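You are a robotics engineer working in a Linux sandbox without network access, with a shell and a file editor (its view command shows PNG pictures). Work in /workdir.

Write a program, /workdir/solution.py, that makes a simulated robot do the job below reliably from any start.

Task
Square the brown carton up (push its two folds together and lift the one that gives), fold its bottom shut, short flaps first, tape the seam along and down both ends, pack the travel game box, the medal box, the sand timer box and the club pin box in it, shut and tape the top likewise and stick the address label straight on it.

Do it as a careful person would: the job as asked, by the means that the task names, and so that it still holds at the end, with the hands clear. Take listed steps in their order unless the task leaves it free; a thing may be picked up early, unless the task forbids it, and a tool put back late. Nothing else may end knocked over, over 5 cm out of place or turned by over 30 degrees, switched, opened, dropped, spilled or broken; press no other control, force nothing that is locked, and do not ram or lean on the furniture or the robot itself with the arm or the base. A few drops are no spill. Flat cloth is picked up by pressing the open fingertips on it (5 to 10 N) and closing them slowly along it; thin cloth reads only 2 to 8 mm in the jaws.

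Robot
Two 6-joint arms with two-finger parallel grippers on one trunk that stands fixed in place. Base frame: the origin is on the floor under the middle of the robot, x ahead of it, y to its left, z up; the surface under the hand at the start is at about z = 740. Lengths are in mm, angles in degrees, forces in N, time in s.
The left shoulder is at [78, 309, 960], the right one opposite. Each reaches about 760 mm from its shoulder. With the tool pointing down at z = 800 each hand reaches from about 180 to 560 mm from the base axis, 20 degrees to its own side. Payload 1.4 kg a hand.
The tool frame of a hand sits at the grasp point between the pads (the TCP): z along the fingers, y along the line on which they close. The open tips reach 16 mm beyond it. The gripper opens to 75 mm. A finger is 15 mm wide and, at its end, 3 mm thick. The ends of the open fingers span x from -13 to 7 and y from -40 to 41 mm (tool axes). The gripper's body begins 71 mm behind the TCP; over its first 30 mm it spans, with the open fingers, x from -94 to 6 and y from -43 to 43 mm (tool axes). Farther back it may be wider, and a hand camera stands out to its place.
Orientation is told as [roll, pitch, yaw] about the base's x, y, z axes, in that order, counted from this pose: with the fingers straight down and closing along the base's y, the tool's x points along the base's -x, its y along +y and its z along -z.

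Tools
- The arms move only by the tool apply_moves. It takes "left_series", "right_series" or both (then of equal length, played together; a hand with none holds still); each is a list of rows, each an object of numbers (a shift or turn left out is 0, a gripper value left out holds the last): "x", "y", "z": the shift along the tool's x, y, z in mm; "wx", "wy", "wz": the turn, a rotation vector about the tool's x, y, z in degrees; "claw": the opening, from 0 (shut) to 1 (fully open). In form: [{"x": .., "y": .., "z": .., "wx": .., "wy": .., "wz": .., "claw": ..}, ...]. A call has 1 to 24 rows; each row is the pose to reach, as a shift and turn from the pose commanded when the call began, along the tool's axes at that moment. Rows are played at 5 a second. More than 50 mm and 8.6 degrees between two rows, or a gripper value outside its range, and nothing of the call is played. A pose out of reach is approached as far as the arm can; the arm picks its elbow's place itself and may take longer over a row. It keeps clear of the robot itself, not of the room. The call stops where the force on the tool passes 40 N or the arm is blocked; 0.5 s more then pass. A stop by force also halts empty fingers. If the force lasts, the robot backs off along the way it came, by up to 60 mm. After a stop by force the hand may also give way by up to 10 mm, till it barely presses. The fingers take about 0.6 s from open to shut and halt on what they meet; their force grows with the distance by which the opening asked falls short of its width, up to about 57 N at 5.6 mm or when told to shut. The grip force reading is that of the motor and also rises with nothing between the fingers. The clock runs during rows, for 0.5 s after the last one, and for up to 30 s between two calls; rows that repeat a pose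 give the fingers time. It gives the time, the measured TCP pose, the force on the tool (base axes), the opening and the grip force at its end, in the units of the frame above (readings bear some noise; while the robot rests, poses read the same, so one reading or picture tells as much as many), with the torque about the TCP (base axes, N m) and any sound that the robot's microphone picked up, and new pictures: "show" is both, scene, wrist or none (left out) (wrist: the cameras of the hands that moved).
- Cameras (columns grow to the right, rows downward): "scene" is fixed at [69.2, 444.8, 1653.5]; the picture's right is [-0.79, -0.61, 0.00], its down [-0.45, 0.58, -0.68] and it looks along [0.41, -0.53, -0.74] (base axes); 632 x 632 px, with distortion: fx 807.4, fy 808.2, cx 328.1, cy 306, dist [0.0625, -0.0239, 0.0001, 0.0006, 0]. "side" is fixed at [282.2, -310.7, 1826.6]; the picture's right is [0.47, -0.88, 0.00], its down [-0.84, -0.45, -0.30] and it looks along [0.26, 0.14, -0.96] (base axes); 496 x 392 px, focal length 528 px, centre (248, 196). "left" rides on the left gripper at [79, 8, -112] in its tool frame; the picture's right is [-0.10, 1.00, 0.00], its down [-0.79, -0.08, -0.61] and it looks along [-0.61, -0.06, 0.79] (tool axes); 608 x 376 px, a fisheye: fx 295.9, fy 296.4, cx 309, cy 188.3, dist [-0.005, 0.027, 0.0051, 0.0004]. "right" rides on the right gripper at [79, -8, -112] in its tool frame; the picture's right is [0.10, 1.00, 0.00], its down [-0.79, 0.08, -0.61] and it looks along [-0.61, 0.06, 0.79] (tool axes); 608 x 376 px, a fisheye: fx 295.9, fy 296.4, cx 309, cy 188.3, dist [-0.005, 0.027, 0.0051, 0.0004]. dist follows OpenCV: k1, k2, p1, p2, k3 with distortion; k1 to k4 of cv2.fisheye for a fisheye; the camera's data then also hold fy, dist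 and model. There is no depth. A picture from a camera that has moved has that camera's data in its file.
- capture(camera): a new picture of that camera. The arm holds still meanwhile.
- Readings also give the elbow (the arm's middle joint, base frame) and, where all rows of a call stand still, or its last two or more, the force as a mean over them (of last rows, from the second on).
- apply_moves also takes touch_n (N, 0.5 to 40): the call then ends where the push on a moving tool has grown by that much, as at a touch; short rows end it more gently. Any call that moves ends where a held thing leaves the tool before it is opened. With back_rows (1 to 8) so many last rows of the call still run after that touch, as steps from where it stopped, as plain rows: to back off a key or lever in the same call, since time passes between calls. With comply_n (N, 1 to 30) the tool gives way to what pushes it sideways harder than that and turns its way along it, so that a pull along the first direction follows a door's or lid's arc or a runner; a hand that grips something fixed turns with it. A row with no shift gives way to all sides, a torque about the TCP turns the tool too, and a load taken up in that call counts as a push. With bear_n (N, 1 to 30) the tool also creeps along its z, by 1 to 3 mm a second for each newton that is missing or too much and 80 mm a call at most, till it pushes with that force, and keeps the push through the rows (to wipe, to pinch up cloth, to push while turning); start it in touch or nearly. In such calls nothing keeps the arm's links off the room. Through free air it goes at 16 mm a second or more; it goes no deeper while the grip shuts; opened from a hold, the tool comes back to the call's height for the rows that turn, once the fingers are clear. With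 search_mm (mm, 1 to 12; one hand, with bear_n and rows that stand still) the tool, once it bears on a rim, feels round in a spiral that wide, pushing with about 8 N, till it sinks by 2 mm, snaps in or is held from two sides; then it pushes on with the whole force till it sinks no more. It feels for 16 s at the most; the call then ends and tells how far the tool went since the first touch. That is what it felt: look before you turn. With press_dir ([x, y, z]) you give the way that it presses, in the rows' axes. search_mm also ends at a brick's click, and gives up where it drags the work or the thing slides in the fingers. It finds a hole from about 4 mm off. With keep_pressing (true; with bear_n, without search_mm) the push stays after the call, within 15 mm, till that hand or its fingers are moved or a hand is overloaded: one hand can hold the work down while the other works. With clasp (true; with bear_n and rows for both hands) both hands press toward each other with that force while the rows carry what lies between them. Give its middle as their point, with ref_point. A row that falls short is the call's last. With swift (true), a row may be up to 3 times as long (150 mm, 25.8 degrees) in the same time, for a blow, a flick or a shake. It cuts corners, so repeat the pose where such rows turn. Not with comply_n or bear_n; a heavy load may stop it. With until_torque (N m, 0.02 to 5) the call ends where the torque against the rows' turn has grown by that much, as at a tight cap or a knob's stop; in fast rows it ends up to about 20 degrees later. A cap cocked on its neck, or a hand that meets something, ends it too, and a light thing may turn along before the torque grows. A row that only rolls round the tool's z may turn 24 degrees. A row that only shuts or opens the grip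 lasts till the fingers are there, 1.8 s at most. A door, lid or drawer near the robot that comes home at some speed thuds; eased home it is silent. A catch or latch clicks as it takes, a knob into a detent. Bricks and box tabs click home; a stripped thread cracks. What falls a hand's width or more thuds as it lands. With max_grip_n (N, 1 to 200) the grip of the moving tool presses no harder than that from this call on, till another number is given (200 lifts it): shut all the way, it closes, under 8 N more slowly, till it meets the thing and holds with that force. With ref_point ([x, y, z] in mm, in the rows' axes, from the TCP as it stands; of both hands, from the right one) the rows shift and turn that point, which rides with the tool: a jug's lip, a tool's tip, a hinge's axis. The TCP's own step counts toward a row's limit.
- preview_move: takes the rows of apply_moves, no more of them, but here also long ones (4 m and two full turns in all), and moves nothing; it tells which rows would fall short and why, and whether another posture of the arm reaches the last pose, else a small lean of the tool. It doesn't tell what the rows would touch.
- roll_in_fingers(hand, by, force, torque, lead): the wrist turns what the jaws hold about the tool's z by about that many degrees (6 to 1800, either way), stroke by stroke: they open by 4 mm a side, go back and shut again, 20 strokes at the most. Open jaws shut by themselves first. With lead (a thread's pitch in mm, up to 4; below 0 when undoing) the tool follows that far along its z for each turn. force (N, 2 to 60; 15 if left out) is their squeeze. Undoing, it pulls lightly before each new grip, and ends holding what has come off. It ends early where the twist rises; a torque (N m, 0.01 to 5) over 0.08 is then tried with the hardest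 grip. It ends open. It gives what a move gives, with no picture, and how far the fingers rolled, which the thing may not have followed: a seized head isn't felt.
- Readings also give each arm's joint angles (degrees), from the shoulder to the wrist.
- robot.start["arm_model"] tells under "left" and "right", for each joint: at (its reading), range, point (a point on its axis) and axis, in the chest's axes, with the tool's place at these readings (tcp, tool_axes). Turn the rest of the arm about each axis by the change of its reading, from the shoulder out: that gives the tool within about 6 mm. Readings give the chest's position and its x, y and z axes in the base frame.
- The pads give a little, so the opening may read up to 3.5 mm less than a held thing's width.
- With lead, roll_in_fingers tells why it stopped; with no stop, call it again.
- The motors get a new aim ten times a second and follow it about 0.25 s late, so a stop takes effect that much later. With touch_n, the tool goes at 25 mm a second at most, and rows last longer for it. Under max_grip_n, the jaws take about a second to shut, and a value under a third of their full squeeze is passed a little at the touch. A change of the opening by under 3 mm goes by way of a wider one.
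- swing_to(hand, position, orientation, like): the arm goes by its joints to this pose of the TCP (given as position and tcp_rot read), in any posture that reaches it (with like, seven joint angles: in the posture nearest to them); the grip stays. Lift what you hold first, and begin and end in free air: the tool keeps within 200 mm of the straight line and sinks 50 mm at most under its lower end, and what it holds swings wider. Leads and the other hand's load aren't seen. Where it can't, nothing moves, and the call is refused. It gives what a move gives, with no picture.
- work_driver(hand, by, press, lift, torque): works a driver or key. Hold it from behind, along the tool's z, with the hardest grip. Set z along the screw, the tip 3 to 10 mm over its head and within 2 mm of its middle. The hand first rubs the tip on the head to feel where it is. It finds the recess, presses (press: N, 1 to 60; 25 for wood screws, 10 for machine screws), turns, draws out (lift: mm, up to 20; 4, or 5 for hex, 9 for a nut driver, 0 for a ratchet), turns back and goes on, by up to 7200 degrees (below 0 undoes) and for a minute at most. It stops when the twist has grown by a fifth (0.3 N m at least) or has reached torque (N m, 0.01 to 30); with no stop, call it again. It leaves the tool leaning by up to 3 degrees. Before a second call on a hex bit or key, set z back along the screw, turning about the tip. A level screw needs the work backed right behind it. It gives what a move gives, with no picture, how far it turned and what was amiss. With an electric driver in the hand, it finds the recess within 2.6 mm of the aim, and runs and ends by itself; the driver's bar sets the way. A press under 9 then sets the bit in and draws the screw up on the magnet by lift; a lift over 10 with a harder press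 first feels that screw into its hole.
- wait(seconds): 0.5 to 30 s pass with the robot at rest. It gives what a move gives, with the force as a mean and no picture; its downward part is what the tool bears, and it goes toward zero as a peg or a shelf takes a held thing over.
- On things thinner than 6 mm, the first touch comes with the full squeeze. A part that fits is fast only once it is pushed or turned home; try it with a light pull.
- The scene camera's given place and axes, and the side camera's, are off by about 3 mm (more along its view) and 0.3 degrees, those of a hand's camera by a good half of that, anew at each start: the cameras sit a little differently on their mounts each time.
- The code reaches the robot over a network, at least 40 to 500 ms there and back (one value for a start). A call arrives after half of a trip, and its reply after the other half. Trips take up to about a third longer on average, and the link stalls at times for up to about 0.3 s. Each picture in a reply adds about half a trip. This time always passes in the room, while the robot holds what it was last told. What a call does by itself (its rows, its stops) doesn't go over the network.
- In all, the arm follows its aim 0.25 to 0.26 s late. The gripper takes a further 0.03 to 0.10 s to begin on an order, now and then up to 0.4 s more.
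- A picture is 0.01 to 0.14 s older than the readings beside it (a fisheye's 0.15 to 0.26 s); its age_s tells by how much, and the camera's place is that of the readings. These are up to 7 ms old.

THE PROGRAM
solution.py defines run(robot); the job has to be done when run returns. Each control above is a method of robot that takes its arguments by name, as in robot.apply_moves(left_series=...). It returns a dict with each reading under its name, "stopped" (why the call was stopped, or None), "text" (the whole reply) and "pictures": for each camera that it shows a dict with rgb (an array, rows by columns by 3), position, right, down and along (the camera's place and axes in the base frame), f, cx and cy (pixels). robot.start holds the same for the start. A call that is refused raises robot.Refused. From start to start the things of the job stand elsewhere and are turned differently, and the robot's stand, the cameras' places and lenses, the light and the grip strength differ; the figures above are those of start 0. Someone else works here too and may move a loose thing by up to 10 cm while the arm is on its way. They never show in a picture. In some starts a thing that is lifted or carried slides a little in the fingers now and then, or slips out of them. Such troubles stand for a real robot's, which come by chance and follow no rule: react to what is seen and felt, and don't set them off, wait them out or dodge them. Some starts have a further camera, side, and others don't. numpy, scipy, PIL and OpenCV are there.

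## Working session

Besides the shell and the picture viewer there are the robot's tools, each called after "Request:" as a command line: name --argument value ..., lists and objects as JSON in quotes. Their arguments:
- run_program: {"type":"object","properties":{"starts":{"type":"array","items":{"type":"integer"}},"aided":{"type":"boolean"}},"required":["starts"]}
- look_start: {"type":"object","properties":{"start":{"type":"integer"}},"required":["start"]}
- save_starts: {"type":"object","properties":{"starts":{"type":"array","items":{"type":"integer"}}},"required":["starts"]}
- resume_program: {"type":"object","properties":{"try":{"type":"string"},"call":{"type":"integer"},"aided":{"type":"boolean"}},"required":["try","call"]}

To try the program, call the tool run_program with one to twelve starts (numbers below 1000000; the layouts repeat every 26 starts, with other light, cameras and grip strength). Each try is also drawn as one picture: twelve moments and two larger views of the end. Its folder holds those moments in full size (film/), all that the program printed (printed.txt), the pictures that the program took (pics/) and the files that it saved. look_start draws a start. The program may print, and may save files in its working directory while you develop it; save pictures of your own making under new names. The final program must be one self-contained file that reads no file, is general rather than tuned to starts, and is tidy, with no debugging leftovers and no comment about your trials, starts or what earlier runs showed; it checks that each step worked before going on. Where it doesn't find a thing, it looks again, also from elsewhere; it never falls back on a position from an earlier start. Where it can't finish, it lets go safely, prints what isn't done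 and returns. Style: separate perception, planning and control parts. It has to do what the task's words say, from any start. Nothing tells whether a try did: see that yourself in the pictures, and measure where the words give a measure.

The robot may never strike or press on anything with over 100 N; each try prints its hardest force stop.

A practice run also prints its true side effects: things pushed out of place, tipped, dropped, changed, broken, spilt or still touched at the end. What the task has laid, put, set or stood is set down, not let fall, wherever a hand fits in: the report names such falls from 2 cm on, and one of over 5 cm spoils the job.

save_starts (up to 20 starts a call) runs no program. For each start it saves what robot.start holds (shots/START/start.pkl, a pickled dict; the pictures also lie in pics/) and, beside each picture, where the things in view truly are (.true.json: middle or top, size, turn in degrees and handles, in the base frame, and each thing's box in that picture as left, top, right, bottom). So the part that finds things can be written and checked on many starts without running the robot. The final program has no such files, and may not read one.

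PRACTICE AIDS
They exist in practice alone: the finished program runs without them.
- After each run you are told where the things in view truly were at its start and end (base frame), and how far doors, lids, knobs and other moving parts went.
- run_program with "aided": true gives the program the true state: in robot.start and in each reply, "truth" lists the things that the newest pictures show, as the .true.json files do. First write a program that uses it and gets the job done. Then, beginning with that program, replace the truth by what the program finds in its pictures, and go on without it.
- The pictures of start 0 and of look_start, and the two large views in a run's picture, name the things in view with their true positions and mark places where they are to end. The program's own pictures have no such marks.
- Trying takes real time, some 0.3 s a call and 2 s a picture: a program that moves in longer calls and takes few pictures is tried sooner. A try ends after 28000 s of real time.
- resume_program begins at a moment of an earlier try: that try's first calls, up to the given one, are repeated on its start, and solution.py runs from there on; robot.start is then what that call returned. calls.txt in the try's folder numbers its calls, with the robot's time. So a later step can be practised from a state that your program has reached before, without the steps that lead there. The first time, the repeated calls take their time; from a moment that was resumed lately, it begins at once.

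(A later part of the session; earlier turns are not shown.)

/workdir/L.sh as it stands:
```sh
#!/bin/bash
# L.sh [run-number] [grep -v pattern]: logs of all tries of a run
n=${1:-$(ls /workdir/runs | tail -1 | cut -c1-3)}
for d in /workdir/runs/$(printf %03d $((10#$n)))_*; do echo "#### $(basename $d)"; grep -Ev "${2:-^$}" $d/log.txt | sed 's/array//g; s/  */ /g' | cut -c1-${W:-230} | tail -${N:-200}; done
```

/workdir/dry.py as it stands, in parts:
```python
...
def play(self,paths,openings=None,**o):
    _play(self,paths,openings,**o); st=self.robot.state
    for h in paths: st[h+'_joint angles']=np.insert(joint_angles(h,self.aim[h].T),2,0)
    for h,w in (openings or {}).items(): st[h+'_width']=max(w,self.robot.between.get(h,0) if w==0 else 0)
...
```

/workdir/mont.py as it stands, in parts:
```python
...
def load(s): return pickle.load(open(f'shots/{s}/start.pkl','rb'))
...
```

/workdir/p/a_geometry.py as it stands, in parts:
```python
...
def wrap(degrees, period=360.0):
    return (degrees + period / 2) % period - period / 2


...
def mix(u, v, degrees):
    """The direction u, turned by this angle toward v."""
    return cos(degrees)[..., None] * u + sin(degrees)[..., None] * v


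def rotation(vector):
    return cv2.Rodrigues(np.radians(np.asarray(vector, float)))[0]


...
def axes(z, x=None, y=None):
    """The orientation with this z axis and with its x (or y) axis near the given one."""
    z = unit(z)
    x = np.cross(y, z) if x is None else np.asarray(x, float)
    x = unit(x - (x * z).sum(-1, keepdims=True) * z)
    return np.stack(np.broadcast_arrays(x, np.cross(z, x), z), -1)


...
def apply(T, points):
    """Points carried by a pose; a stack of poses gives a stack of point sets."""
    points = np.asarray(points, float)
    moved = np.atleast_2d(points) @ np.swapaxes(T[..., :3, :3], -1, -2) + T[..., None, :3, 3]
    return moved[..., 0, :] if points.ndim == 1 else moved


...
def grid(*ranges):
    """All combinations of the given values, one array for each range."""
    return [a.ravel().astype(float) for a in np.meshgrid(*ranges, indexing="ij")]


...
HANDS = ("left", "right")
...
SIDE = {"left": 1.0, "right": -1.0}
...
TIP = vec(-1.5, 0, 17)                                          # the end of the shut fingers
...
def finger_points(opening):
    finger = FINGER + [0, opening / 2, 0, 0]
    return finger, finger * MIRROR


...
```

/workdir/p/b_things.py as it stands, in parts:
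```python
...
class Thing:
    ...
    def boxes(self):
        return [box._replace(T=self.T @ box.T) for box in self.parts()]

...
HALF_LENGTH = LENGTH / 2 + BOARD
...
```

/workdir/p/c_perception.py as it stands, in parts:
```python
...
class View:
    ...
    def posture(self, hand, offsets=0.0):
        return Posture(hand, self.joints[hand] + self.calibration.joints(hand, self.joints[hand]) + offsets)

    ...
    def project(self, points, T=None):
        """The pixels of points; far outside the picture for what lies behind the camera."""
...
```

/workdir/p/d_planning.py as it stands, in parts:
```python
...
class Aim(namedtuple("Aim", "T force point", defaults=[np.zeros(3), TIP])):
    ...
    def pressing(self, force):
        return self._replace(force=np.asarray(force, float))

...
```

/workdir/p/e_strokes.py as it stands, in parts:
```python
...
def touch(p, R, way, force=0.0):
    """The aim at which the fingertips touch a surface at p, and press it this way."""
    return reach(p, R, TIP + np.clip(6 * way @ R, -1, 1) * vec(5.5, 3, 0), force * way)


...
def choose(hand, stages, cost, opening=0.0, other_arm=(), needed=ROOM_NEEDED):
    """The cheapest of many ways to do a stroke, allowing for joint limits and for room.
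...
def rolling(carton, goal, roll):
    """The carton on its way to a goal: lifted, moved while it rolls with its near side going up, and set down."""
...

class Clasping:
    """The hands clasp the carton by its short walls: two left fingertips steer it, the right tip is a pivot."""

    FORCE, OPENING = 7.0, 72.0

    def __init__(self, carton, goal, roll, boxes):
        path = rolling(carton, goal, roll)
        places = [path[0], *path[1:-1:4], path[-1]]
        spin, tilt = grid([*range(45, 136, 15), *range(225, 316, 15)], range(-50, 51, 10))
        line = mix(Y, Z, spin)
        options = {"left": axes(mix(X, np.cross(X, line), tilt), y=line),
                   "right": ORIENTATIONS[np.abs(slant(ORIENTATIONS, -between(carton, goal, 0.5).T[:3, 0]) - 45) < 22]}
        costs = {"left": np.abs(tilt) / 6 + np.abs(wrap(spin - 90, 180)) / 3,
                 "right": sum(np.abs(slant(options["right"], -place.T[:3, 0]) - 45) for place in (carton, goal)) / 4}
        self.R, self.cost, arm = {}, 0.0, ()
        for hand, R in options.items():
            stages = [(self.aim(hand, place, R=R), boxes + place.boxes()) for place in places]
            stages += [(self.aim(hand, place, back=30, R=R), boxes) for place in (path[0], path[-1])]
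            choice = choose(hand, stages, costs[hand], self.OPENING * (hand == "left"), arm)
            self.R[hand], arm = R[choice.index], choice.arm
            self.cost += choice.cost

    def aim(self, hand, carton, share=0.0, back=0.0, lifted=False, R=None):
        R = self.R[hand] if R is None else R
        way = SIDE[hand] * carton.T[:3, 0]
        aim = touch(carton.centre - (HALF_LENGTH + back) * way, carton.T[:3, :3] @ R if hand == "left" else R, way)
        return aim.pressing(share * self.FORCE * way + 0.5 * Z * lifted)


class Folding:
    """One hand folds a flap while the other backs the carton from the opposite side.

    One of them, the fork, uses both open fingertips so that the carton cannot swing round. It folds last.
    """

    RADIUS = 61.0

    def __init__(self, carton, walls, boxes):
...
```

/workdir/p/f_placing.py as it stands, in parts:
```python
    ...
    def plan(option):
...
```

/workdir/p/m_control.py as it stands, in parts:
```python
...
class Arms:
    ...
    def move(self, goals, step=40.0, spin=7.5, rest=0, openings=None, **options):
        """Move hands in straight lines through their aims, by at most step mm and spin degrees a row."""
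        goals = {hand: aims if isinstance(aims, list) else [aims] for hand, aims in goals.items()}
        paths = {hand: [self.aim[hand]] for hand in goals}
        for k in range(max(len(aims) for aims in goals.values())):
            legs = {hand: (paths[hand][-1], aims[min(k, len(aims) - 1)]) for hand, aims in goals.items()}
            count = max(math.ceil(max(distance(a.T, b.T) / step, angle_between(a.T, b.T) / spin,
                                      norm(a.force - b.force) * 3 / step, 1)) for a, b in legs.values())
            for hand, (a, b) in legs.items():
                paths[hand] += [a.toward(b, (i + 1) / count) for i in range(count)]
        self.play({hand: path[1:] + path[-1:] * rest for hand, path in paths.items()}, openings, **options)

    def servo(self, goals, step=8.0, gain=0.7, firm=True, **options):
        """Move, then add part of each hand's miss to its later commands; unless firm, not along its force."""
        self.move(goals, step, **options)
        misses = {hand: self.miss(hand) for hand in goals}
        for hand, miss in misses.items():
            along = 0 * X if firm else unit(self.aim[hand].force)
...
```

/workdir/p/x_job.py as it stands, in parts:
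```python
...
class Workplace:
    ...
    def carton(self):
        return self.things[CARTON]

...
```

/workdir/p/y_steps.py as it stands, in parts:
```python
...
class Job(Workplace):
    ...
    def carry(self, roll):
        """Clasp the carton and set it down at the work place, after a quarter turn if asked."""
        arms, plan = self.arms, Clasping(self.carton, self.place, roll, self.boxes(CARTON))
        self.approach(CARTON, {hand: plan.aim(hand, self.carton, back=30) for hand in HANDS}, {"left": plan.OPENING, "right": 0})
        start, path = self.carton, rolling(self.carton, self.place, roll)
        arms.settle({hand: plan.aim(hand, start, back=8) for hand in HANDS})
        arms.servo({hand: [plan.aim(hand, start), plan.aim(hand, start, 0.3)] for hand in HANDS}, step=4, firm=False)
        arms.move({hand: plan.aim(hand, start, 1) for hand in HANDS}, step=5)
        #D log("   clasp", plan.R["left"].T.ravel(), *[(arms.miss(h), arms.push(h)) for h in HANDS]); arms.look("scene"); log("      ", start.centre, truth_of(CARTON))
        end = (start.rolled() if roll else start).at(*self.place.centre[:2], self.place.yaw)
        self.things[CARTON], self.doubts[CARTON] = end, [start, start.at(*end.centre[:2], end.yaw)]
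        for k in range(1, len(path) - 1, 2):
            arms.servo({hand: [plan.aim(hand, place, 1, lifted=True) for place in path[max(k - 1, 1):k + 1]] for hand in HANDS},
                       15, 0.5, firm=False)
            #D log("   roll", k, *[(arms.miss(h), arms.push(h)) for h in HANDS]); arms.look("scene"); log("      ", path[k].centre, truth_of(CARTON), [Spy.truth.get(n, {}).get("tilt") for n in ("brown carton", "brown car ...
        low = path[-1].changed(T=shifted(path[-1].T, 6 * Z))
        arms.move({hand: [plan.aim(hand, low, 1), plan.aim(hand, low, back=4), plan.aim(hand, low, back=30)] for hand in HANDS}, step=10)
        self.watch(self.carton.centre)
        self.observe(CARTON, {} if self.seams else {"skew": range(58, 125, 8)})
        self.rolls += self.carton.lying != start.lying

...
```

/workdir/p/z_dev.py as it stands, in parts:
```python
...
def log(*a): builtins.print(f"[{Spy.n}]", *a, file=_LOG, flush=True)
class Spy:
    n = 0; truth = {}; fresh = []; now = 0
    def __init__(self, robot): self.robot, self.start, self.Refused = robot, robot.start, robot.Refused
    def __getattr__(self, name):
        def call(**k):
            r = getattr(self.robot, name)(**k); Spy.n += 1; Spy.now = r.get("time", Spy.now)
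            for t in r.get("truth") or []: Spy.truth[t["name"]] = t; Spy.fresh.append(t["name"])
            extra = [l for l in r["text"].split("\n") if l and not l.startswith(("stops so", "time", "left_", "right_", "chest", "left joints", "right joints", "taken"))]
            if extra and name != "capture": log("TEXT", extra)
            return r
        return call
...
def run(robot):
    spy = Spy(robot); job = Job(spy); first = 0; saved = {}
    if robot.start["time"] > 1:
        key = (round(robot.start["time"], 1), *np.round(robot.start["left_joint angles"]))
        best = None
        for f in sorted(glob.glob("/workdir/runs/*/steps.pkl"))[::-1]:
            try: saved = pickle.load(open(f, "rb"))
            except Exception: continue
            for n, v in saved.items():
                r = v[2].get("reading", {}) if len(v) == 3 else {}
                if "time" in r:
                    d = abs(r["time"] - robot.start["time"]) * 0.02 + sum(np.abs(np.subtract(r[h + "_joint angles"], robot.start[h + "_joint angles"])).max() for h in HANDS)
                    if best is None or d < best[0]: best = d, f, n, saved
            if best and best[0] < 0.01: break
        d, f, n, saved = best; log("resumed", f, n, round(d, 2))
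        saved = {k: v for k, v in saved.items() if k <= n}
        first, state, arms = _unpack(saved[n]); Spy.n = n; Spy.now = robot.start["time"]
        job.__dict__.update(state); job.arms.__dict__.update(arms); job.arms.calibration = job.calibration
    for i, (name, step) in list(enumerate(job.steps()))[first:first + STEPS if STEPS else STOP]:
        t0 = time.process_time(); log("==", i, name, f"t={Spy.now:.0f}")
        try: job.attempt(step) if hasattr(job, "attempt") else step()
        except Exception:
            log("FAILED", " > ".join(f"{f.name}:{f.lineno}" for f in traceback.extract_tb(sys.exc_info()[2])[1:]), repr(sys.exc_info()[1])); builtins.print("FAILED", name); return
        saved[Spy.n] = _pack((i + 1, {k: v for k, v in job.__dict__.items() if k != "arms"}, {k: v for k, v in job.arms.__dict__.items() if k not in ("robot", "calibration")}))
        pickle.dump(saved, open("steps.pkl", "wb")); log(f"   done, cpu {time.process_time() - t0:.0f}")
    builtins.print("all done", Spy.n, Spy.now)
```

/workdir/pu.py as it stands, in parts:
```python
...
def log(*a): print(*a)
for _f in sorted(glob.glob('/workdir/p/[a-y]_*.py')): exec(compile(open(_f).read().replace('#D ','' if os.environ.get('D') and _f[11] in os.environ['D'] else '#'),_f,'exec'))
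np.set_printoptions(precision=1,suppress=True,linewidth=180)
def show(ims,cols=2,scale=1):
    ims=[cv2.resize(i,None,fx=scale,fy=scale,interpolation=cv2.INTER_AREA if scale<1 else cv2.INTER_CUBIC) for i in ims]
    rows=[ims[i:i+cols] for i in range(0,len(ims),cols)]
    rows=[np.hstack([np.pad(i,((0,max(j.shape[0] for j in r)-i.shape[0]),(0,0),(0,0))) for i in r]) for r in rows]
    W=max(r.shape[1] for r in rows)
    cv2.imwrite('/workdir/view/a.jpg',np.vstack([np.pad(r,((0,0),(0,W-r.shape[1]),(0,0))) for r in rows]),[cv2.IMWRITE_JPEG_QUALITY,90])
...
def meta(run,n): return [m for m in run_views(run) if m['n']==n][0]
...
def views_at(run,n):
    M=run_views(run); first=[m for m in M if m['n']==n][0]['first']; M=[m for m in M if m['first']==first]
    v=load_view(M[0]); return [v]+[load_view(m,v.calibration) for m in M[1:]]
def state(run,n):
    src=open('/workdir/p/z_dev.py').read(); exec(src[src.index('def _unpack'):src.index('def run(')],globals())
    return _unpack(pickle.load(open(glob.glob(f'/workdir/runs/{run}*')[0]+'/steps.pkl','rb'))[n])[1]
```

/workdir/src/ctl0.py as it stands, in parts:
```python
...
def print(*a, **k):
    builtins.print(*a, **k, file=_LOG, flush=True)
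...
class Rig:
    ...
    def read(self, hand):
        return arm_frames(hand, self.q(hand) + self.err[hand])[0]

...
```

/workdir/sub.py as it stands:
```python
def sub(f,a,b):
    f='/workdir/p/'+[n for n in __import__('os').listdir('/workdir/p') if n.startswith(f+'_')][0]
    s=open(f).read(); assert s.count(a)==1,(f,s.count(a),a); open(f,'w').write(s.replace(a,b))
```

Request:
resume_program --try "047_start38" --call 93 --aided true

```text
start 38: the program ran to its end; ended at 266 s after 36 calls; force stops 0; side effects: none; picture: runs/048_start38/film.png
truly, at the start (base frame, mm): brown carton middle [421.0, -206.0, 742.0], turned -75.0 degrees; travel game box middle [465.0, 37.0, 757.0], turned -105.0 degrees; brown carton inside top [378.0, -217.0, 818.0], turned -75.0 degrees; medal box middle [557.0, 198.0, 753.0], turned -170.0 degrees; sand timer box middle [412.0, 163.0, 757.0], turned -64.0 degrees; club pin box middle [350.0, -14.0, 752.0], turned -39.0 degrees; address label middle [667.0, 47.0, 815.0], turned -67.0 degrees; brown carton left bottom flap middle [330.0, -193.0, 748.0], turned to 0.0 degrees (shut 90.0, open 0.0); brown carton left wall middle [412.0, -172.0, 748.0], turned to 2.0 degrees (shut 90.0, open 0.0); brown carton front bottom flap middle [335.0, -228.0, 742.0], turned to 0.0 degrees (shut 90.0, open 0.0); brown carton left top flap middle [495.0, -150.0, 748.0], turned to 0.0 degrees (shut 90.0, open 0.0); brown carton front top flap middle [507.0, -183.0, 742.0], turned to 0.0 degrees (shut 90.0, open 0.0); brown carton back bottom flap middle [373.0, -373.0, 751.0], turned to 0.0 degrees (shut 90.0, open 0.0); brown carton back wall middle [459.0, -351.0, 751.0], turned to 178.0 degrees (shut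 90.0, open 0.0); brown carton back top flap middle [545.0, -328.0, 751.0], turned to 0.0 degrees (shut 90.0, open 0.0); label feeder middle [699.0, 61.0, 777.0], turned -67.0 degrees
truly, at the end (base frame, mm): brown carton middle [293.0, -178.0, 862.0], turned -91.0 degrees; travel game box middle [425.0, 278.0, 757.0], turned -29.0 degrees; medal box middle [557.0, 198.0, 753.0], turned -170.0 degrees; sand timer box middle [412.0, 163.0, 757.0], turned -64.0 degrees; club pin box middle [352.0, 127.0, 752.0], turned -60.0 degrees; address label middle [667.0, 47.0, 815.0], turned -67.0 degrees; brown carton right wall middle [367.0, -291.0, 864.0], turned to 89.7 degrees (shut 90.0, open 0.0); brown carton left wall middle [372.0, -68.0, 864.0], turned to 89.7 degrees (shut 90.0, open 0.0); brown carton right bottom flap middle [365.0, -290.0, 949.0], turned to 1.4 degrees (shut 90.0, open 0.0); brown carton right top flap middle [370.0, -291.0, 780.0], turned to 0.1 degrees (shut 90.0, open 0.0); brown carton left bottom flap middle [370.0, -69.0, 949.0], turned to 1.3 degrees (shut 90.0, open 0.0); brown carton left top flap middle [375.0, -68.0, 780.0], turned to 0.3 degrees (shut 90.0, open 0.0); brown carton back wall middle [447.0, -182.0, 866.0], turned to 90.3 degrees (shut 90.0, open 0.0); brown carton back bottom flap middle [444.0, -182.0, 955.0], turned to 0.0 degrees (shut 90.0, open 0.0); brown carton back top flap middle [449.0, -182.0, 778.0], turned to 0.2 degrees (shut 90.0, open 0.0); brown carton front bottom flap middle [292.0, -178.0, 951.0], turned to 1.4 degrees (shut 90.0, open 0.0)
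truly, parts that move: brown carton left bottom flap turns from 90 (shut) to 0 (open) degrees: 0 at the start, 0 to 2 on the way, 1.3 at the end; brown carton left wall turns from 90 (shut) to 0 (open) degrees: 2 at the start, 2 to 135 on the way, 89.7 at the end; brown carton front bottom flap turns from 90 (shut) to 0 (open) degrees: 0 at the start, 0 to 1.4 on the way, 1.4 at the end; brown carton left top flap turns from 90 (shut) to 0 (open) degrees: 0 at the start, 0 to 0.3 on the way, 0.3 at the end; brown carton front top flap turns from 90 (shut) to 0 (open) degrees: 0 at the start, 0 to 1.4 on the way, 1.4 at the end; brown carton back bottom flap turns from 90 (shut) to 0 (open) degrees: 0 at the start, 0 to 0 on the way, 0 at the end; brown carton back wall turns from 90 (shut) to 0 (open) degrees: 178 at the start, 45 to 178 on the way, 90.3 at the end; brown carton back top flap turns from 90 (shut) to 0 (open) degrees: 0 at the start, 0 to 0.2 on the way, 0.2 at the end
FAILED stand it bottom up
```

Request:
resume_program --try "047_start27" --call 82 --aided true

```text
start 27: the program ran to its end; ended at 299 s after 58 calls; force stops 0; side effects: prize carton left is still touched; prize carton left bottom is still touched; picture: runs/049_start27/film.png
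truly, at the start (base frame, mm): brown carton middle [360.0, -188.0, 742.0], turned -89.0 degrees; travel game box middle [500.0, 101.0, 757.0], turned -171.0 degrees; brown carton inside top [316.0, -189.0, 818.0], turned -89.0 degrees; medal box middle [473.0, 218.0, 753.0], turned -105.0 degrees; sand timer box middle [291.0, 223.0, 757.0], turned 99.0 degrees; club pin box middle [322.0, 82.0, 752.0], turned -174.0 degrees; address label middle [611.0, 100.0, 815.0], turned -88.0 degrees; brown carton left wall middle [360.0, -153.0, 748.0], turned to 2.0 degrees (shut 90.0, open 0.0); brown carton left bottom flap middle [275.0, -155.0, 748.0], turned to 0.0 degrees (shut 90.0, open 0.0); brown carton left top flap middle [445.0, -151.0, 748.0], turned to 0.0 degrees (shut 90.0, open 0.0); brown carton front bottom flap middle [272.0, -190.0, 742.0], turned to 0.0 degrees (shut 90.0, open 0.0); brown carton front top flap middle [449.0, -186.0, 742.0], turned to 0.0 degrees (shut 90.0, open 0.0); brown carton back wall middle [364.0, -338.0, 751.0], turned to 178.0 degrees (shut 90.0, open 0.0); brown carton back bottom flap middle [275.0, -340.0, 751.0], turned to 0.0 degrees (shut 90.0, open 0.0); brown carton back top flap middle [453.0, -335.0, 751.0], turned to 0.0 degrees (shut 90.0, open 0.0); label feeder middle [646.0, 101.0, 777.0], turned -88.0 degrees
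truly, at the end (base frame, mm): brown carton middle [328.0, -203.0, 866.0], turned -60.0 degrees; travel game box middle [500.0, 101.0, 757.0], turned -171.0 degrees; brown carton inside top [394.0, -164.0, 911.0], turned -60.0 degrees; medal box middle [473.0, 218.0, 753.0], turned -105.0 degrees; sand timer box middle [291.0, 223.0, 757.0], turned 99.0 degrees; club pin box middle [322.0, 82.0, 752.0], turned -174.0 degrees; address label middle [611.0, 100.0, 815.0], turned -88.0 degrees; brown carton left bottom flap middle [349.0, -90.0, 881.0], turned to 147.0 degrees (shut 90.0, open 0.0); brown carton left wall middle [339.0, -71.0, 866.0], turned to 86.7 degrees (shut 90.0, open 0.0); brown carton front bottom flap middle [327.0, -204.0, 955.0], turned to -1.4 degrees (shut 90.0, open 0.0); brown carton left top flap middle [339.0, -71.0, 782.0], turned to -0.0 degrees (shut 90.0, open 0.0); brown carton front top flap middle [328.0, -203.0, 778.0], turned to 0.6 degrees (shut 90.0, open 0.0); brown carton back wall middle [464.0, -133.0, 866.0], turned to 93.3 degrees (shut 90.0, open 0.0); brown carton back bottom flap middle [465.0, -133.0, 955.0], turned to -0.6 degrees (shut 90.0, open 0.0); brown carton right bottom flap middle [438.0, -235.0, 933.0], turned to 58.9 degrees (shut 90.0, open 0.0); brown carton back top flap middle [464.0, -133.0, 778.0], turned to 0.4 degrees (shut 90.0, open 0.0)
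truly, parts that move: brown carton left wall turns from 90 (shut) to 0 (open) degrees: 2 at the start, 2 to 131.8 on the way, 86.7 at the end; brown carton left bottom flap turns from 90 (shut) to 0 (open) degrees: 0 at the start, 0 to 147.4 on the way, 147 at the end; brown carton left top flap turns from 90 (shut) to 0 (open) degrees: 0 at the start, 0 to 0 on the way, -0 at the end; brown carton front bottom flap turns from 90 (shut) to 0 (open) degrees: 0 at the start, -1.6 to 0 on the way, -1.4 at the end; brown carton front top flap turns from 90 (shut) to 0 (open) degrees: 0 at the start, 0 to 0.9 on the way, 0.6 at the end; brown carton back wall turns from 90 (shut) to 0 (open) degrees: 178 at the start, 48.2 to 178 on the way, 93.3 at the end; brown carton back bottom flap turns from 90 (shut) to 0 (open) degrees: 0 at the start, -0.6 to 0 on the way, -0.6 at the end; brown carton back top flap turns from 90 (shut) to 0 (open) degrees: 0 at the start, 0 to 0.4 on the way, 0.4 at the end
FAILED fold the short flaps of the bottom
```

```bash
cd /workdir; ls -ld --time-style=full-iso runs/04[89]* runs/04[89]*/solution.py; ./L.sh 48; ./L.sh 49
```

```text
drwxr-xr-x 4 agent agent   4096 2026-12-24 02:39:46.903469337 +0000 runs/048_start38
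-rw-r--r-- 1 agent agent 132842 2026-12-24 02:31:02.973345094 +0000 runs/048_start38/solution.py
drwxr-xr-x 4 agent agent   4096 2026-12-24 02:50:25.455442057 +0000 runs/049_start27
-rw-r--r-- 1 agent agent 132842 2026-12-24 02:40:24.253759058 +0000 runs/049_start27/solution.py
#### 048_start38
[0] resumed /workdir/runs/047_start38/steps.pkl 93 0.02
[93] == 2 stand it bottom up t=208
[99] locate 1.3 [ 426.2 -210.2 818.3] -75.7 support 0.92/401 tint 0.98 {'skew': 93}
[99] truth [ 423. -208.5 818.5] -76.0 kbf0 ktf0 kw87 lbf0 ltf0 lw93 rbf0 rtf0 rw93
[99] learnt [ 426.6 -210.4 818.3] -75.7 0.92 []
[103] clasp [-0.5 0.6 -0.6 0. 0.7 0.7 0.9 0.4 -0.4] (([ 1.9, 4.9, -2.1]), ([ 3.4, -7.8, -1.3])) (([ 2.4, -5.1, -1.9]), ([-1.7, 5.8, 0.3]))
[104] [ 426.6 -210.4 818.3] [ 422.5 -206.5 819. ] -76.0 kbf0 ktf0 kw89 lbf0 ltf0 lw91 rbf0 rtf0 rw91
[105] roll 1 (([ 0.9, 4.8, -3.9]), ([ 2.6, -6.8, -0.2])) (([ 2.2, -5.9, -3. ]), ([-1.6, 5.5, 0.8]))
[106] [ 426.6 -210.4 842.4] [ 424.5 -206.5 831.5] -75.0 kbf0 ktf0 kw82 lbf0 ltf0 lw98 rbf0 rtf0 rw98 [7, None]
[107] roll 3 (([-12., 6., -16.]), ([ 0.6, -5.8, -0.8])) (([ 6.7, -6.4, 2.5]), ([-1.5, 5.5, 1.1]))
[108] [ 423.9 -203.6 872.2] [ 423. -203. 863.5] -78.0 kbf0 ktf0 kw70 lbf0 ltf0 lw110 rbf0 rtf0 rw110 [17, None]
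[109] roll 5 (([-11. , 4.1, -3.7]), ([-0.1, -5.1, 0.5])) (([ 4.7, -5.2, -0.5]), ([-1.5, 6.1, 0.5]))
[110] [ 421.1 -196.9 894.6] [ 417.5 -197. 881. ] -76.0 kbf0 ktf0 kw73 lbf0 ltf0 lw107 rbf0 rtf0 rw107 [28, None]
[111] roll 7 (([-5.2, 4.3, 4.2]), ([ 1.1, -5.9, 0.5])) (([ 4.9, -7.5, -2.6]), ([-1.2, 5.6, 0.4]))
[112] [ 418.3 -190.2 908.2] [ 404.5 -193.5 889.5] -75.0 kbf0 ktf0 kw73 lbf0 ltf0 lw107 rbf0 rtf0 rw107 [43, None]
[113] roll 9 (([-7.2, 9.3, -6.1]), ([ 0.6, -4. , 0.9])) (([ 4.4, -14.4, -5.1]), ([-2. , 3.7, 0.3]))
[114] [ 415.5 -183.5 911.9] [ 392. -198.5 894. ] -79.0 kbf0 ktf0 kw61 lbf2 ltf0 lw119 rbf0 rtf0 rw119 [48, None]
[115] roll 11 (([-7. , 12.1, -5.2]), ([ 0.2, -1.6, 1.3])) (([ 10.8, -17.7, -3.9]), ([-1.8, 2.8, 0.2]))
[116] [ 412.8 -176.7 905.5] [ 379. -200.5 890.5] -80.0 kbf0 ktf0 kw57 lbf2 ltf0 lw123 rbf0 rtf0 rw123 [59, None]
[117] roll 13 (([-10.1, 9.8, -1.6]), ([ 0.8, -3.1, 0.1])) (([ 13.5, -16.9, -4.4]), ([-1.1, 3.2, -0. ]))
[118] [ 410. -170. 889.5] [ 373. -194.5 883. ] -78.0 kbf0 ktf0 kw58 lbf2 ltf0 lw122 rbf0 rtf0 rw122 [72, None]
[124] locate 1.3 [ 416.7 -183.8 865.5] -55.8 support 0.39/533 tint 0.98 {'skew': 92}
[124] locate 1.3 [ 439.9 -217.2 818.3] -74.5 support 0.34/509 tint 0.99 {'skew': 92}
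[124] locate 1.3 [ 414.5 -146.9 817.8] -66.6 support 0.31/531 tint 0.98 {'skew': 97}
[124] locate 1.15 [ 379.4 -216.2 865.5] -73.1 support 0.57/522 tint 0.99 {'skew': 122}
[124] locate 1.15 [ 383.3 -218. 865.5] -73.7 support 0.54/531 tint 0.99 {'skew': 116}
[124] locate 1.15 [ 381.3 -199.5 865.5] -74.8 support 0.55/531 tint 1.00 {'skew': 111}
[124] locate 1.0 [ 365. -174.1 865.5] -79.3 support 0.89/519 tint 1.00 {'skew': 89}
[124] locate 1.0 [ 424.6 -156.7 818.3] -75.8 support 0.41/544 tint 0.99 {'skew': 93}
[124] locate 1.0 [ 425.7 -151.6 818.3] -73.4 support 0.36/544 tint 0.98 {'skew': 94}
[124] truth [ 360.5 -173. 866. ] -79.0 fbf0 ftf1 kbf0 kw91 lbf1 ltf0 lw89 rbf1 rtf0 rw89
[124] learnt [ 364.7 -174. 865.5] -79.2 0.91 [89]
[129] locate 1.3 [ 372.9 -178.7 865.5] -91.3 support 0.76/345 tint 0.95 {'skew': 90}
[129] truth [ 370. -180. 864.] -91.0 fbf1 kbf0 ktf0 kw90 lbf1 ltf0 lw90 rbf1 rtf0 rw90
[129] learnt [ 372.9 -178.2 865.5] -91.4 0.72 []
[129] TROUBLE <lambda>:2480 > turn:2241 > centre:2246 > carry:2216 > approach:2050 the carton has moved
[129] FAILED attempt:2470 AssertionError()
#### 049_start27
[0] resumed /workdir/runs/047_start27/steps.pkl 82 0.01
[82] == 3 fold the short flaps of the bottom t=196
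[88] locate 1.3 [ 401.4 -171.8 865.5] -60.5 support 0.94/303 tint 1.00 {'skew': 95, 'left': 4, 'right': 0}
[88] truth [ 396. -171.5 866. ] -61.0 fbf0 kbf0 kw86 lbf0 ltf0 lw94 rbf0 rtf0 rw94
[88] learnt [ 401.6 -171.7 865.5] -60.1 0.89 [3, 0]
[92] fold 8 (([-0.5, 3.2, -2.8]), ([ 1.5, -1.9, 0.1])) (([ 2.3, -1.9, -1. ]), ([-0.8, 2.5, -0.5]))
[93] fold 15 (([-1.4, 3.4, -2.4]), ([ 1.7, -2.1, 0.4])) (([-0.6, 0.5, 0.1]), ([-2. , 3.4, -1. ]))
[94] fold 22 (([-1.8, 3.1, -2.6]), ([ 1.5, -1.7, 0.4])) (([-2.5, 2.5, 2. ]), ([-2.1, 3.6, -1.3]))
[95] fold 33 (([-0.2, 1.1, -2.2]), ([ 0.9, -0.9, 0.6])) (([-3.8, 3. , 1.1]), ([-2.4, 3.6, -2.1]))
[96] fold 44 (([ 0.1, 1.1, -2.1]), ([ 0.8, -0.7, 0.3])) (([-2.2, 1.7, 3.6]), ([-2.4, 2.7, -1.7]))
[97] fold 55 (([-0.3, 0.1, -2.1]), ([ 0.9, -0.6, -0.4])) (([-2.9, 4.3, 2.7]), ([-2. , 3.4, -2.8]))
[98] fold 66 (([ 0.8, -0.5, -0.7]), ([ 1. , -0.8, -1. ])) (([-4. , 4.3, 1. ]), ([-2. , 3.1, -2.6]))
[99] fold 77 (([ 1.9, -2.4, 2.9]), ([ 0.5, -0.2, -0.6])) (([-3.8, 2.1, -1. ]), ([-1.9, 3.1, -4.2]))
[100] fold 88 (([ 4.1, -4.6, 6.7]), ([ 0.2, 0.4, -0.1])) (([-2.4, 0.1, 0.4]), ([-1.5, 2. , -3.6]))
[101] fold 99 (([ 4. , -4.5, 6.7]), ([0.3, 0.3, 0.3])) (([ 8.6, -3.7, 2.7]), ([ 0.2, -0.3, -1.5]))
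[102] fold 100 (([ 2.5, -2.5, 6.2]), ([0. , 0.8, 1.3])) (([ 6.3, -1.7, 2.7]), ([ 0.5, -0.7, -1. ]))
[104] [ 392.5 -166.5 867. ] -59.0 fbf-1 kbf0 kw88 lbf2 ltf0 lw92 rbf100 rtf0 rw92
[109] fold 11 (([-0. , 1.1, -1.1]), ([ 2. , -2.4, -0.5])) (([ 0.9, -1.4, -0.9]), ([-1.5, 2.3, 0.1]))
[110] fold 18 (([0.5, 0.5, 0. ]), ([ 2.4, -3. , -1.1])) (([ 1.2, -1.6, -1. ]), ([-2.1, 2.6, 0.3]))
[111] fold 25 (([ 1.1, -0.5, -0.5]), ([ 2.2, -2.8, -1.6])) (([ 0.8, -1.5, -0.6]), ([-1.8, 2.2, 0.4]))
[112] fold 36 (([ 1.6, -1.3, 4.7]), ([ 1.9, -2.1, -1.7])) (([ 0.6, -1.3, -0.8]), ([-1.6, 1.5, 0.6]))
[113] fold 47 (([ 4.1, -5.4, 6.7]), ([ 2.2, -2.7, -2.5])) (([-2.1, 1.5, -0.7]), ([-1.3, 1.7, 0.1]))
[114] fold 58 (([ 4.8, -5.3, 9. ]), ([ 1.9, -2.2, -2.3])) (([-2.7, 1.4, 1.3]), ([-1.6, 1. , 0.5]))
[115] fold 69 (([ 2.9, -6.6, 6.9]), ([ 2.2, -2.7, -3.3])) (([-3.2, 2.7, 1.5]), ([-1.4, 0.9, 0.5]))
[116] fold 80 (([ 3.7, -5.9, 4.9]), ([ 2. , -2.5, -3.5])) (([-3.6, 2.8, 1.1]), ([-1.5, 0.7, 0.2]))
[117] fold 91 (([-3.7, 4.7, 0.6]), ([-0.4, 0.8, -1.5])) (([-1.8, 2.7, 0.9]), ([-1.3, 0.6, 0.2]))
[118] fold 100 (([-1.9, 2.4, 2.2]), ([-1.3, 1.8, -0.6])) (([ 1.1, -0.2, 0.7]), ([-1. , 0.6, -0. ]))
[120] [ 395. -167. 866.] -59.0 fbf-1 kbf-1 kw92 lbf104 ltf0 lw88 rbf59 rtf0 rw88
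[127] locate 1.3 [ 402.5 -167.6 865.5] -59.5 support 0.90/499 tint 0.98 {'skew': 88, 'right': 57, 'left': 60}
[127] truth [ 394.5 -167. 866. ] -59.0 fbf-1 kbf-1 ktf0 kw93 lbf61 ltf0 lw87 rbf59 rw87
[127] learnt [ 403. -168. 865.5] -59.6 0.85 [60, 57]
[132] locate 1.3 [ 400.2 -168.1 865.5] -59.1 support 0.93/426 tint 0.92 {'skew': 88, 'right': 56, 'left': 62}
[132] truth [ 394.5 -167. 866. ] -59.0 fbf-1 ftf1 kbf-1 kw93 lbf61 ltf0 lw87 rbf59 rw87
[132] learnt [ 399.6 -167.9 865.5] -59.0 0.89 []
[134] crease 25 [1.4 1.7 3.2] [ 0.1 -0. 0. ]
[135] crease 0 [0.9 1.1 3.7] [ 0.1 0.1 -1.8]
[136] crease -20 [ 1.4 -0.5 0.4] [ 0.2 -0.1 -2.4]
[137] crease -36.0 [ 0.8 -0.1 -0.9] [ 0.4 0.1 -3. ]
[140] TEXT ['stopped in row 2 (right hand): the held thing left the tool; the commanded pose is now the measured one']
[140] TROUBLE fold_short_flaps:2307 > crease:2296 > move:1859 > play:1825 > send:1843 stopped in row 2 (right hand): the held thing left the tool; the commanded pose is now the measured one
[140] FAILED attempt:2470 AssertionError()
```

```bash
cd /workdir; for r in 048_start38 049_start27; do ls -l --time-style=full-iso runs/$r/pics/*.png runs/$r/film/* runs/$r/*.* | awk '{print substr($7,1,8), $9}' | sort | sed 's/runs.[0-9a-z_]*.//' | tr '\n' ' '; echo; done; tail -5 runs/049_start27/calls.txt | cut -c1-200; uptime
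```

```text
00:00:00 calls.txt 00:00:00 film.png 00:00:00 film/00_0s.png 00:00:00 film/01_27s.png 00:00:00 film/02_62s.png 00:00:00 film/03_80s.png 00:00:00 film/04_97s.png 00:00:00 film/05_117s.png 00:00:00 film/06_169s.png 00:00:00 film/07_220s.png 00:00:00 film/08_228s.png 00:00:00 film/09_233s.png 00:00:00 film/10_248s.png 00:00:00 film/11_266s.png 00:00:00 pics/116_right.png 00:00:00 pics/121_scene.png 00:00:00 pics/122_left.png 00:00:00 pics/123_right.png 00:00:00 pics/128_scene.png 00:00:00 pics/130_scene.png 00:00:00 pics/132_scene.png 00:00:00 pics/134_scene.png 00:00:00 pics/136_scene.png 00:00:00 pics/138_scene.png 00:00:00 pics/140_scene.png 00:00:00 pics/142_scene.png 00:00:00 pics/146_scene.png 00:00:00 pics/147_left.png 00:00:00 pics/148_right.png 00:00:00 pics/152_scene.png 00:00:00 pics/153_left.png 00:00:00 pics/154_right.png 02:31:02 solution.py 02:39:29 log.txt 02:39:29 printed.txt 02:39:29 views.pkl 
00:00:00 calls.txt 00:00:00 film.png 00:00:00 film/00_0s.png 00:00:00 film/01_25s.png 00:00:00 film/02_44s.png 00:00:00 film/03_65s.png 00:00:00 film/04_82s.png 00:00:00 film/05_145s.png 00:00:00 film/06_174s.png 00:00:00 film/07_208s.png 00:00:00 film/08_234s.png 00:00:00 film/09_246s.png 00:00:00 film/10_273s.png 00:00:00 film/11_299s.png 00:00:00 pics/102_right.png 00:00:00 pics/107_scene.png 00:00:00 pics/108_right.png 00:00:00 pics/109_left.png 00:00:00 pics/127_scene.png 00:00:00 pics/145_scene.png 00:00:00 pics/150_scene.png 00:00:00 pics/151_left.png 00:00:00 pics/152_right.png 00:00:00 pics/157_scene.png 00:00:00 pics/158_right.png 02:40:24 solution.py 02:49:18 views.pkl 02:49:37 log.txt 02:49:37 printed.txt 
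136 294.9 s apply_moves
137 295.8 s apply_moves
138 296.8 s apply_moves
139 297.8 s apply_moves
140 299.1 s apply_moves
 02:51:06 up  8:01,  0 users,  load average: 0.00, 0.01, 0.03
```

```bash
cd /workdir; cat > t1.py <<'E'
from pu import *
ims=[]
for n in (104,106,108,110):
    v=views_at('048',n)[0]; im=v.rgb[:,:,::-1].copy()
    im=cv2.resize(im,None,fx=2,fy=2,interpolation=cv2.INTER_CUBIC)
    for h in HANDS:
        T=v.posture(h).tool
        for f in finger_points(v.shapes[h][0]):
            for u in v.project(apply(T,f[:4,:3])): cv2.circle(im,(int(u[0]*2+.5),int(u[1]*2+.5)),1,(255,255,0),-1)
    ims.append(im[180:760,480:1120])
    print({k[13:]:(t['centre'],t.get('tilt')) for k,t in meta('048',n)['truth'].items() if 'wall' in k or k=='brown carton'})
    print([ (h,apply(v.posture(h).tool,TIP)) for h in HANDS])
show(ims,2)
E
OMP_NUM_THREADS=1 timeout 100 python3 t1.py
```

```text
{'': ([423.0, -208.0, 742.0], 0), 'right wall': ([450.0, -315.0, 819.0], None), 'left wall': ([396.0, -98.0, 819.0], None), 'back wall': ([422.0, -205.0, 896.0], None)}
[('left', array([ 399.3, -101.9,  817. ])), ('right', array([ 458. , -317.5,  819. ]))]
{'': ([425.0, -207.0, 755.0], 7), 'left wall': ([396.0, -99.0, 845.0], None), 'right wall': ([452.0, -314.0, 819.0], None), 'back wall': ([424.0, -206.0, 908.0], None)}
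[('left', array([ 400.3, -101.7,  842.8])), ('right', array([ 458.2, -316.7,  844.1]))]
{'': ([410.0, -217.0, 789.0], 17), 'left wall': ([401.0, -95.0, 885.0], None), 'right wall': ([446.0, -310.0, 843.0], None), 'back wall': ([436.0, -189.0, 938.0], None)}
[('left', array([403.5, -98.3, 884. ])), ('right', array([ 456.9, -307.8,  868.3]))]
{'': ([388.0, -219.0, 814.0], 28), 'left wall': ([391.0, -89.0, 893.0], None), 'right wall': ([444.0, -305.0, 869.0], None), 'back wall': ([447.0, -175.0, 948.0], None)}
[('left', array([392.6, -91.9, 893.6])), ('right', array([ 461.9, -300.2,  893.7]))]
```

View /workdir/view/a.jpg

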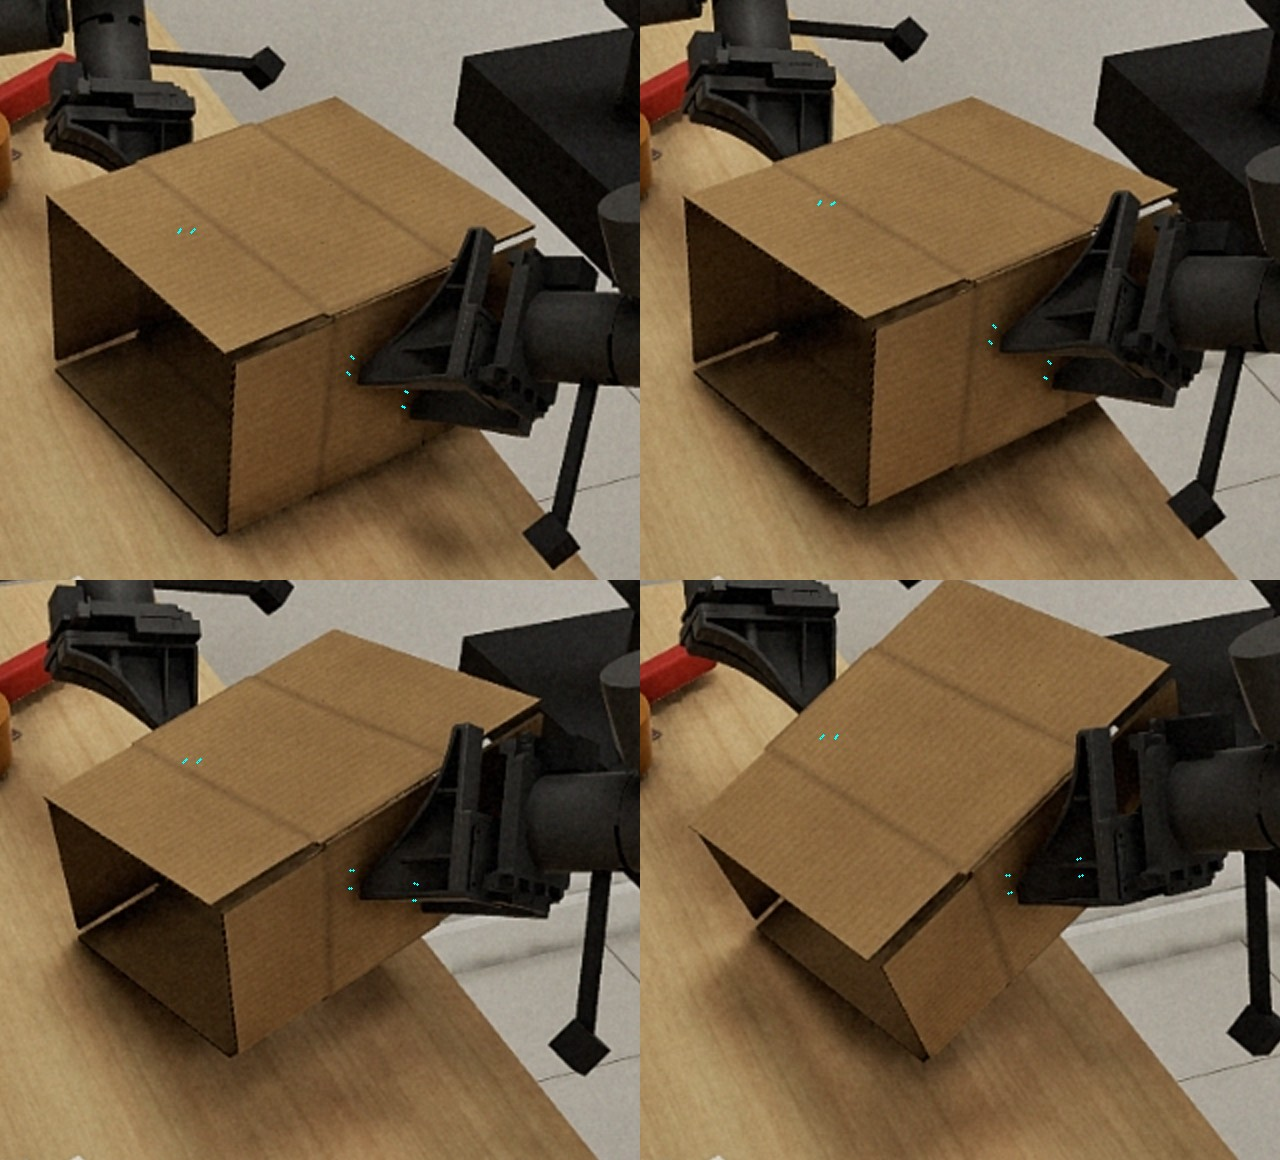

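```bash
cd /workdir; cat > ed.py <<'E'
from sub import sub
s=open('p/e_strokes.py').read()
a=s.index('class Clasping:'); b=s.index('class Folding:')
s=s[:a]+'''class Clasping:
    """The hands clasp the carton by its short walls: two left fingertips steer it, the shut right ones are a pivot.

    Both hands lean only across the line on which they close, so that their pads touch.
    """

    FORCE, OPENING = 7.0, {"left": 72.0, "right": 0.0}

    def __init__(self, carton, goal, roll, boxes):
        path = rolling(carton, goal, roll)
        places = [path[0], *path[1:-1:4], path[-1]]
        self.R, self.cost, arm = {}, 0.0, ()
        for hand in HANDS:
            spin, tilt = grid(range(0, 360, 15), range(-60, 51, 10))
            line, steering = mix(Y, Z, spin), np.abs(wrap(spin - 90, 180))
            R = axes(mix(SIDE[hand] * X, np.cross(SIDE[hand] * X, line), tilt), y=line)
            cost = np.abs(tilt) / 6 + np.where(steering < 50, steering / 4, np.inf) if hand == "left" else np.abs(np.abs(tilt) - 30) / 3
            stages = [(self.aim(hand, place, R=R), boxes + place.boxes()) for place in places]
            stages += [(self.aim(hand, place, back=30, R=R), boxes) for place in (path[0], path[-1])]
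            choice = choose(hand, stages, cost, self.OPENING[hand], arm)
            self.R[hand], arm = R[choice.index], choice.arm
            self.cost += choice.cost

    def aim(self, hand, carton, share=0.0, back=0.0, lifted=False, R=None):
        frame = carton.T[:3, :3] if hand == "left" else rotation(carton.yaw * Z)
        way = SIDE[hand] * carton.T[:3, 0]
        aim = touch(carton.centre - (HALF_LENGTH + back) * way, frame @ (self.R[hand] if R is None else R), way)
        return aim.pressing(share * self.FORCE * way + 0.5 * Z * lifted)


'''+s[b:]
open('p/e_strokes.py','w').write(s)
sub('y','{"left": plan.OPENING, "right": 0})\n        start, path','plan.OPENING)\n        start, path')
sub('y','plan.R["left"].T.ravel()','[plan.R[h].T.ravel() for h in HANDS]')
sub('m','''        self.play({hand: path[1:] + path[-1:] * rest for hand, path in paths.items()}, openings, **options)
''','''        try:
            self.play({hand: path[1:] + path[-1:] * rest for hand, path in paths.items()}, openings, **options)
        except Stopped as stop:
            if "held thing" not in str(stop) or any(self.load[hand].weight for hand in goals):
                raise
            self.play({hand: path[-1:] * 2 for hand, path in paths.items()}, openings, **options)
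''')
s=open('p/z_dev.py').read()
s=s.replace("r = getattr(self.robot, name)(**k); Spy.n += 1","t0 = time.time(); r = getattr(self.robot, name)(**k); w = Spy.wall.setdefault(name, [0, 0]); w[0] += 1; w[1] = round(w[1] + time.time() - t0, 1); Spy.n += 1")
s=s.replace("n = 0; truth","wall = {}; began = time.time(); n = 0; truth")
s=s.replace('''log(f"   done, cpu {time.process_time() - t0:.0f}")''','''log(f"   done, cpu {time.process_time() - t0:.0f} wall {time.time() - Spy.began:.0f}", Spy.wall)''')
open('p/z_dev.py','w').write(s)
E
python3 ed.py; sed -i "s/'#D ','' if os.environ/'#D ','' if os.environ/" pu.py; head -5 t_p1.py | cut -c1-200; (OMP_NUM_THREADS=1 timeout 550 python3 dry.py 'range(0,26,2)' > d0.txt 2>&1 &) ; OMP_NUM_THREADS=1 timeout 550 python3 dry.py 'range(1,26,2)' > d1.txt 2>&1; sleep 5; sort -n d0.txt d1.txt | cut -c1-260
```

```text
exec(open('pu.py').read()); exec_dev()
B=[TRUNK,TABLE_TOP]
ARMS={h:whole_arm(h,SURVEY[h][0],hand_balls(h,75)) for h in HANDS}
def T(f,w=21):
    LAST.clear(); t=time.time()
 0 (440,-170, -57) clL S(533,-298, -92)(513,-278, -90) FAIL [stand it bottom up] NameError("name 'Spy' is not defined") <lambda>>turn>carry:98 | 51 calls 22 pics 154s cpu 2
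 1 (410,-170, -57) FAIL [stand it bottom up] NameError("name 'Spy' is not defined") <lambda>>turn>carry:98 | 34 calls 12 pics 122s cpu 1
 2 (410,-170, -57) trL meL FAIL [stand it bottom up] NameError("name 'Spy' is not defined") <lambda>>turn>carry:98 | 56 calls 20 pics 165s cpu 2
 3 (410,-170, -57) trL meL S(454,-189, -91)(434,-209, -70) FAIL [stand it bottom up] NameError("name 'Spy' is not defined") <lambda>>turn>carry:98 | 67 calls 26 pics 190s cpu 2
 4 (410,-170, -57) meL saL clL S(495,-218,  -9)(395,-218, -80) FAIL [stand it bottom up] NameError("name 'Spy' is not defined") <lambda>>turn>carry:98 | 82 calls 30 pics 205s cpu 4
 5 (410,-170, -57) meL FAIL [stand it bottom up] NameError("name 'Spy' is not defined") <lambda>>turn>carry:98 | 44 calls 16 pics 140s cpu 2
 6 (410,-170, -57) trL meL FAIL [stand it bottom up] NameError("name 'Spy' is not defined") <lambda>>turn>carry:98 | 56 calls 20 pics 167s cpu 2
 7 (410,-170, -57) trL FAIL [square the carton up] Trouble('the right hand has no reach') square>lay_out>clear>parking>transfer>cheapest>cheapest>plan:49 | 13 calls 4 pics 21s cpu 1
 8 (410,-170, -57) FAIL [square the carton up] Trouble('the right hand has no reach') square>lay_out>clear>parking>transfer>cheapest>cheapest>plan:49 | 2 calls 0 pics 4s cpu 1
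 9 (440,-170, -57) meL clL S(535,-260, -90)(495,-260, -90) FAIL [stand it bottom up] NameError("name 'Spy' is not defined") <lambda>>turn>carry:98 | 65 calls 26 pics 187s cpu 3
10 (410,-170, -57) trL clL FAIL [stand it bottom up] NameError("name 'Spy' is not defined") <lambda>>turn>carry:98 | 55 calls 20 pics 160s cpu 2
11 (410,-170, -57) trL S(485,-210, -90)(505,-210, -80) FAIL [stand it bottom up] NameError("name 'Spy' is not defined") <lambda>>turn>carry:98 | 51 calls 22 pics 157s cpu 2
12 (410,-170, -57) trL clR FAIL [stand it bottom up] NameError("name 'Spy' is not defined") <lambda>>turn>carry:98 | 56 calls 20 pics 163s cpu 2
13 (410,-170, -57) trL meL clR FAIL [stand it bottom up] NameError("name 'Spy' is not defined") <lambda>>turn>carry:98 | 69 calls 24 pics 191s cpu 2
14 (410,-170, -57) meL clL S(435,-210, -90)(455,-210, -80) FAIL [stand it bottom up] NameError("name 'Spy' is not defined") <lambda>>turn>carry:98 | 62 calls 26 pics 173s cpu 2
15 (410,-170, -57) trL saL FAIL [stand it bottom up] NameError("name 'Spy' is not defined") <lambda>>turn>carry:98 | 55 calls 20 pics 157s cpu 2
16 (410,-170, -57) trL saL FAIL [stand it bottom up] NameError("name 'Spy' is not defined") <lambda>>turn>carry:98 | 55 calls 20 pics 161s cpu 2
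17 (410,-170, -57) trL meL clL S(496,-333, -77)(496,-293, -77) FAIL [stand it bottom up] NameError("name 'Spy' is not defined") <lambda>>turn>carry:98 | 74 calls 30 pics 195s cpu 2
18 (410,-170, -57) trL meR saL S(531,-318, -73)(451,-318, -73) FAIL [stand it bottom up] NameError("name 'Spy' is not defined") <lambda>>turn>carry:98 | 77 calls 30 pics 203s cpu 3
19 (410,-170, -57) trL S(385,-260, -90)(405,-260, -80) FAIL [stand it bottom up] NameError("name 'Spy' is not defined") <lambda>>turn>carry:98 | 52 calls 22 pics 154s cpu 2
20 (410,-170, -57) trL meL FAIL [stand it bottom up] NameError("name 'Spy' is not defined") <lambda>>turn>carry:98 | 55 calls 20 pics 160s cpu 2
21 (410,-170, -57) meL clL S(422,-310, -83)(402,-330, -80) FAIL [stand it bottom up] NameError("name 'Spy' is not defined") <lambda>>turn>carry:98 | 62 calls 26 pics 170s cpu 2
22 (410,-170, -57) trL clL S(421,-269, -49)(421,-249, -80) FAIL [stand it bottom up] NameError("name 'Spy' is not defined") <lambda>>turn>carry:98 | 65 calls 26 pics 181s cpu 3
23 (410,-170, -57) FAIL [square the carton up] Trouble('there is no room to square the carton') square>lay_out>squaring_place:236 | 2 calls 0 pics 4s cpu 2
24 (410,-170, -57) FAIL [square the carton up] Trouble('the right hand has no reach') square>lay_out>clear>parking>transfer>cheapest>cheapest>plan:49 | 2 calls 0 pics 4s cpu 1
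25 (410,-170, -57) trL saL S(515,-229, -70)(455,-149, -80) FAIL [stand it bottom up] NameError("name 'Spy' is not defined") <lambda>>turn>carry:98 | 66 calls 26 pics 181s cpu 3
```

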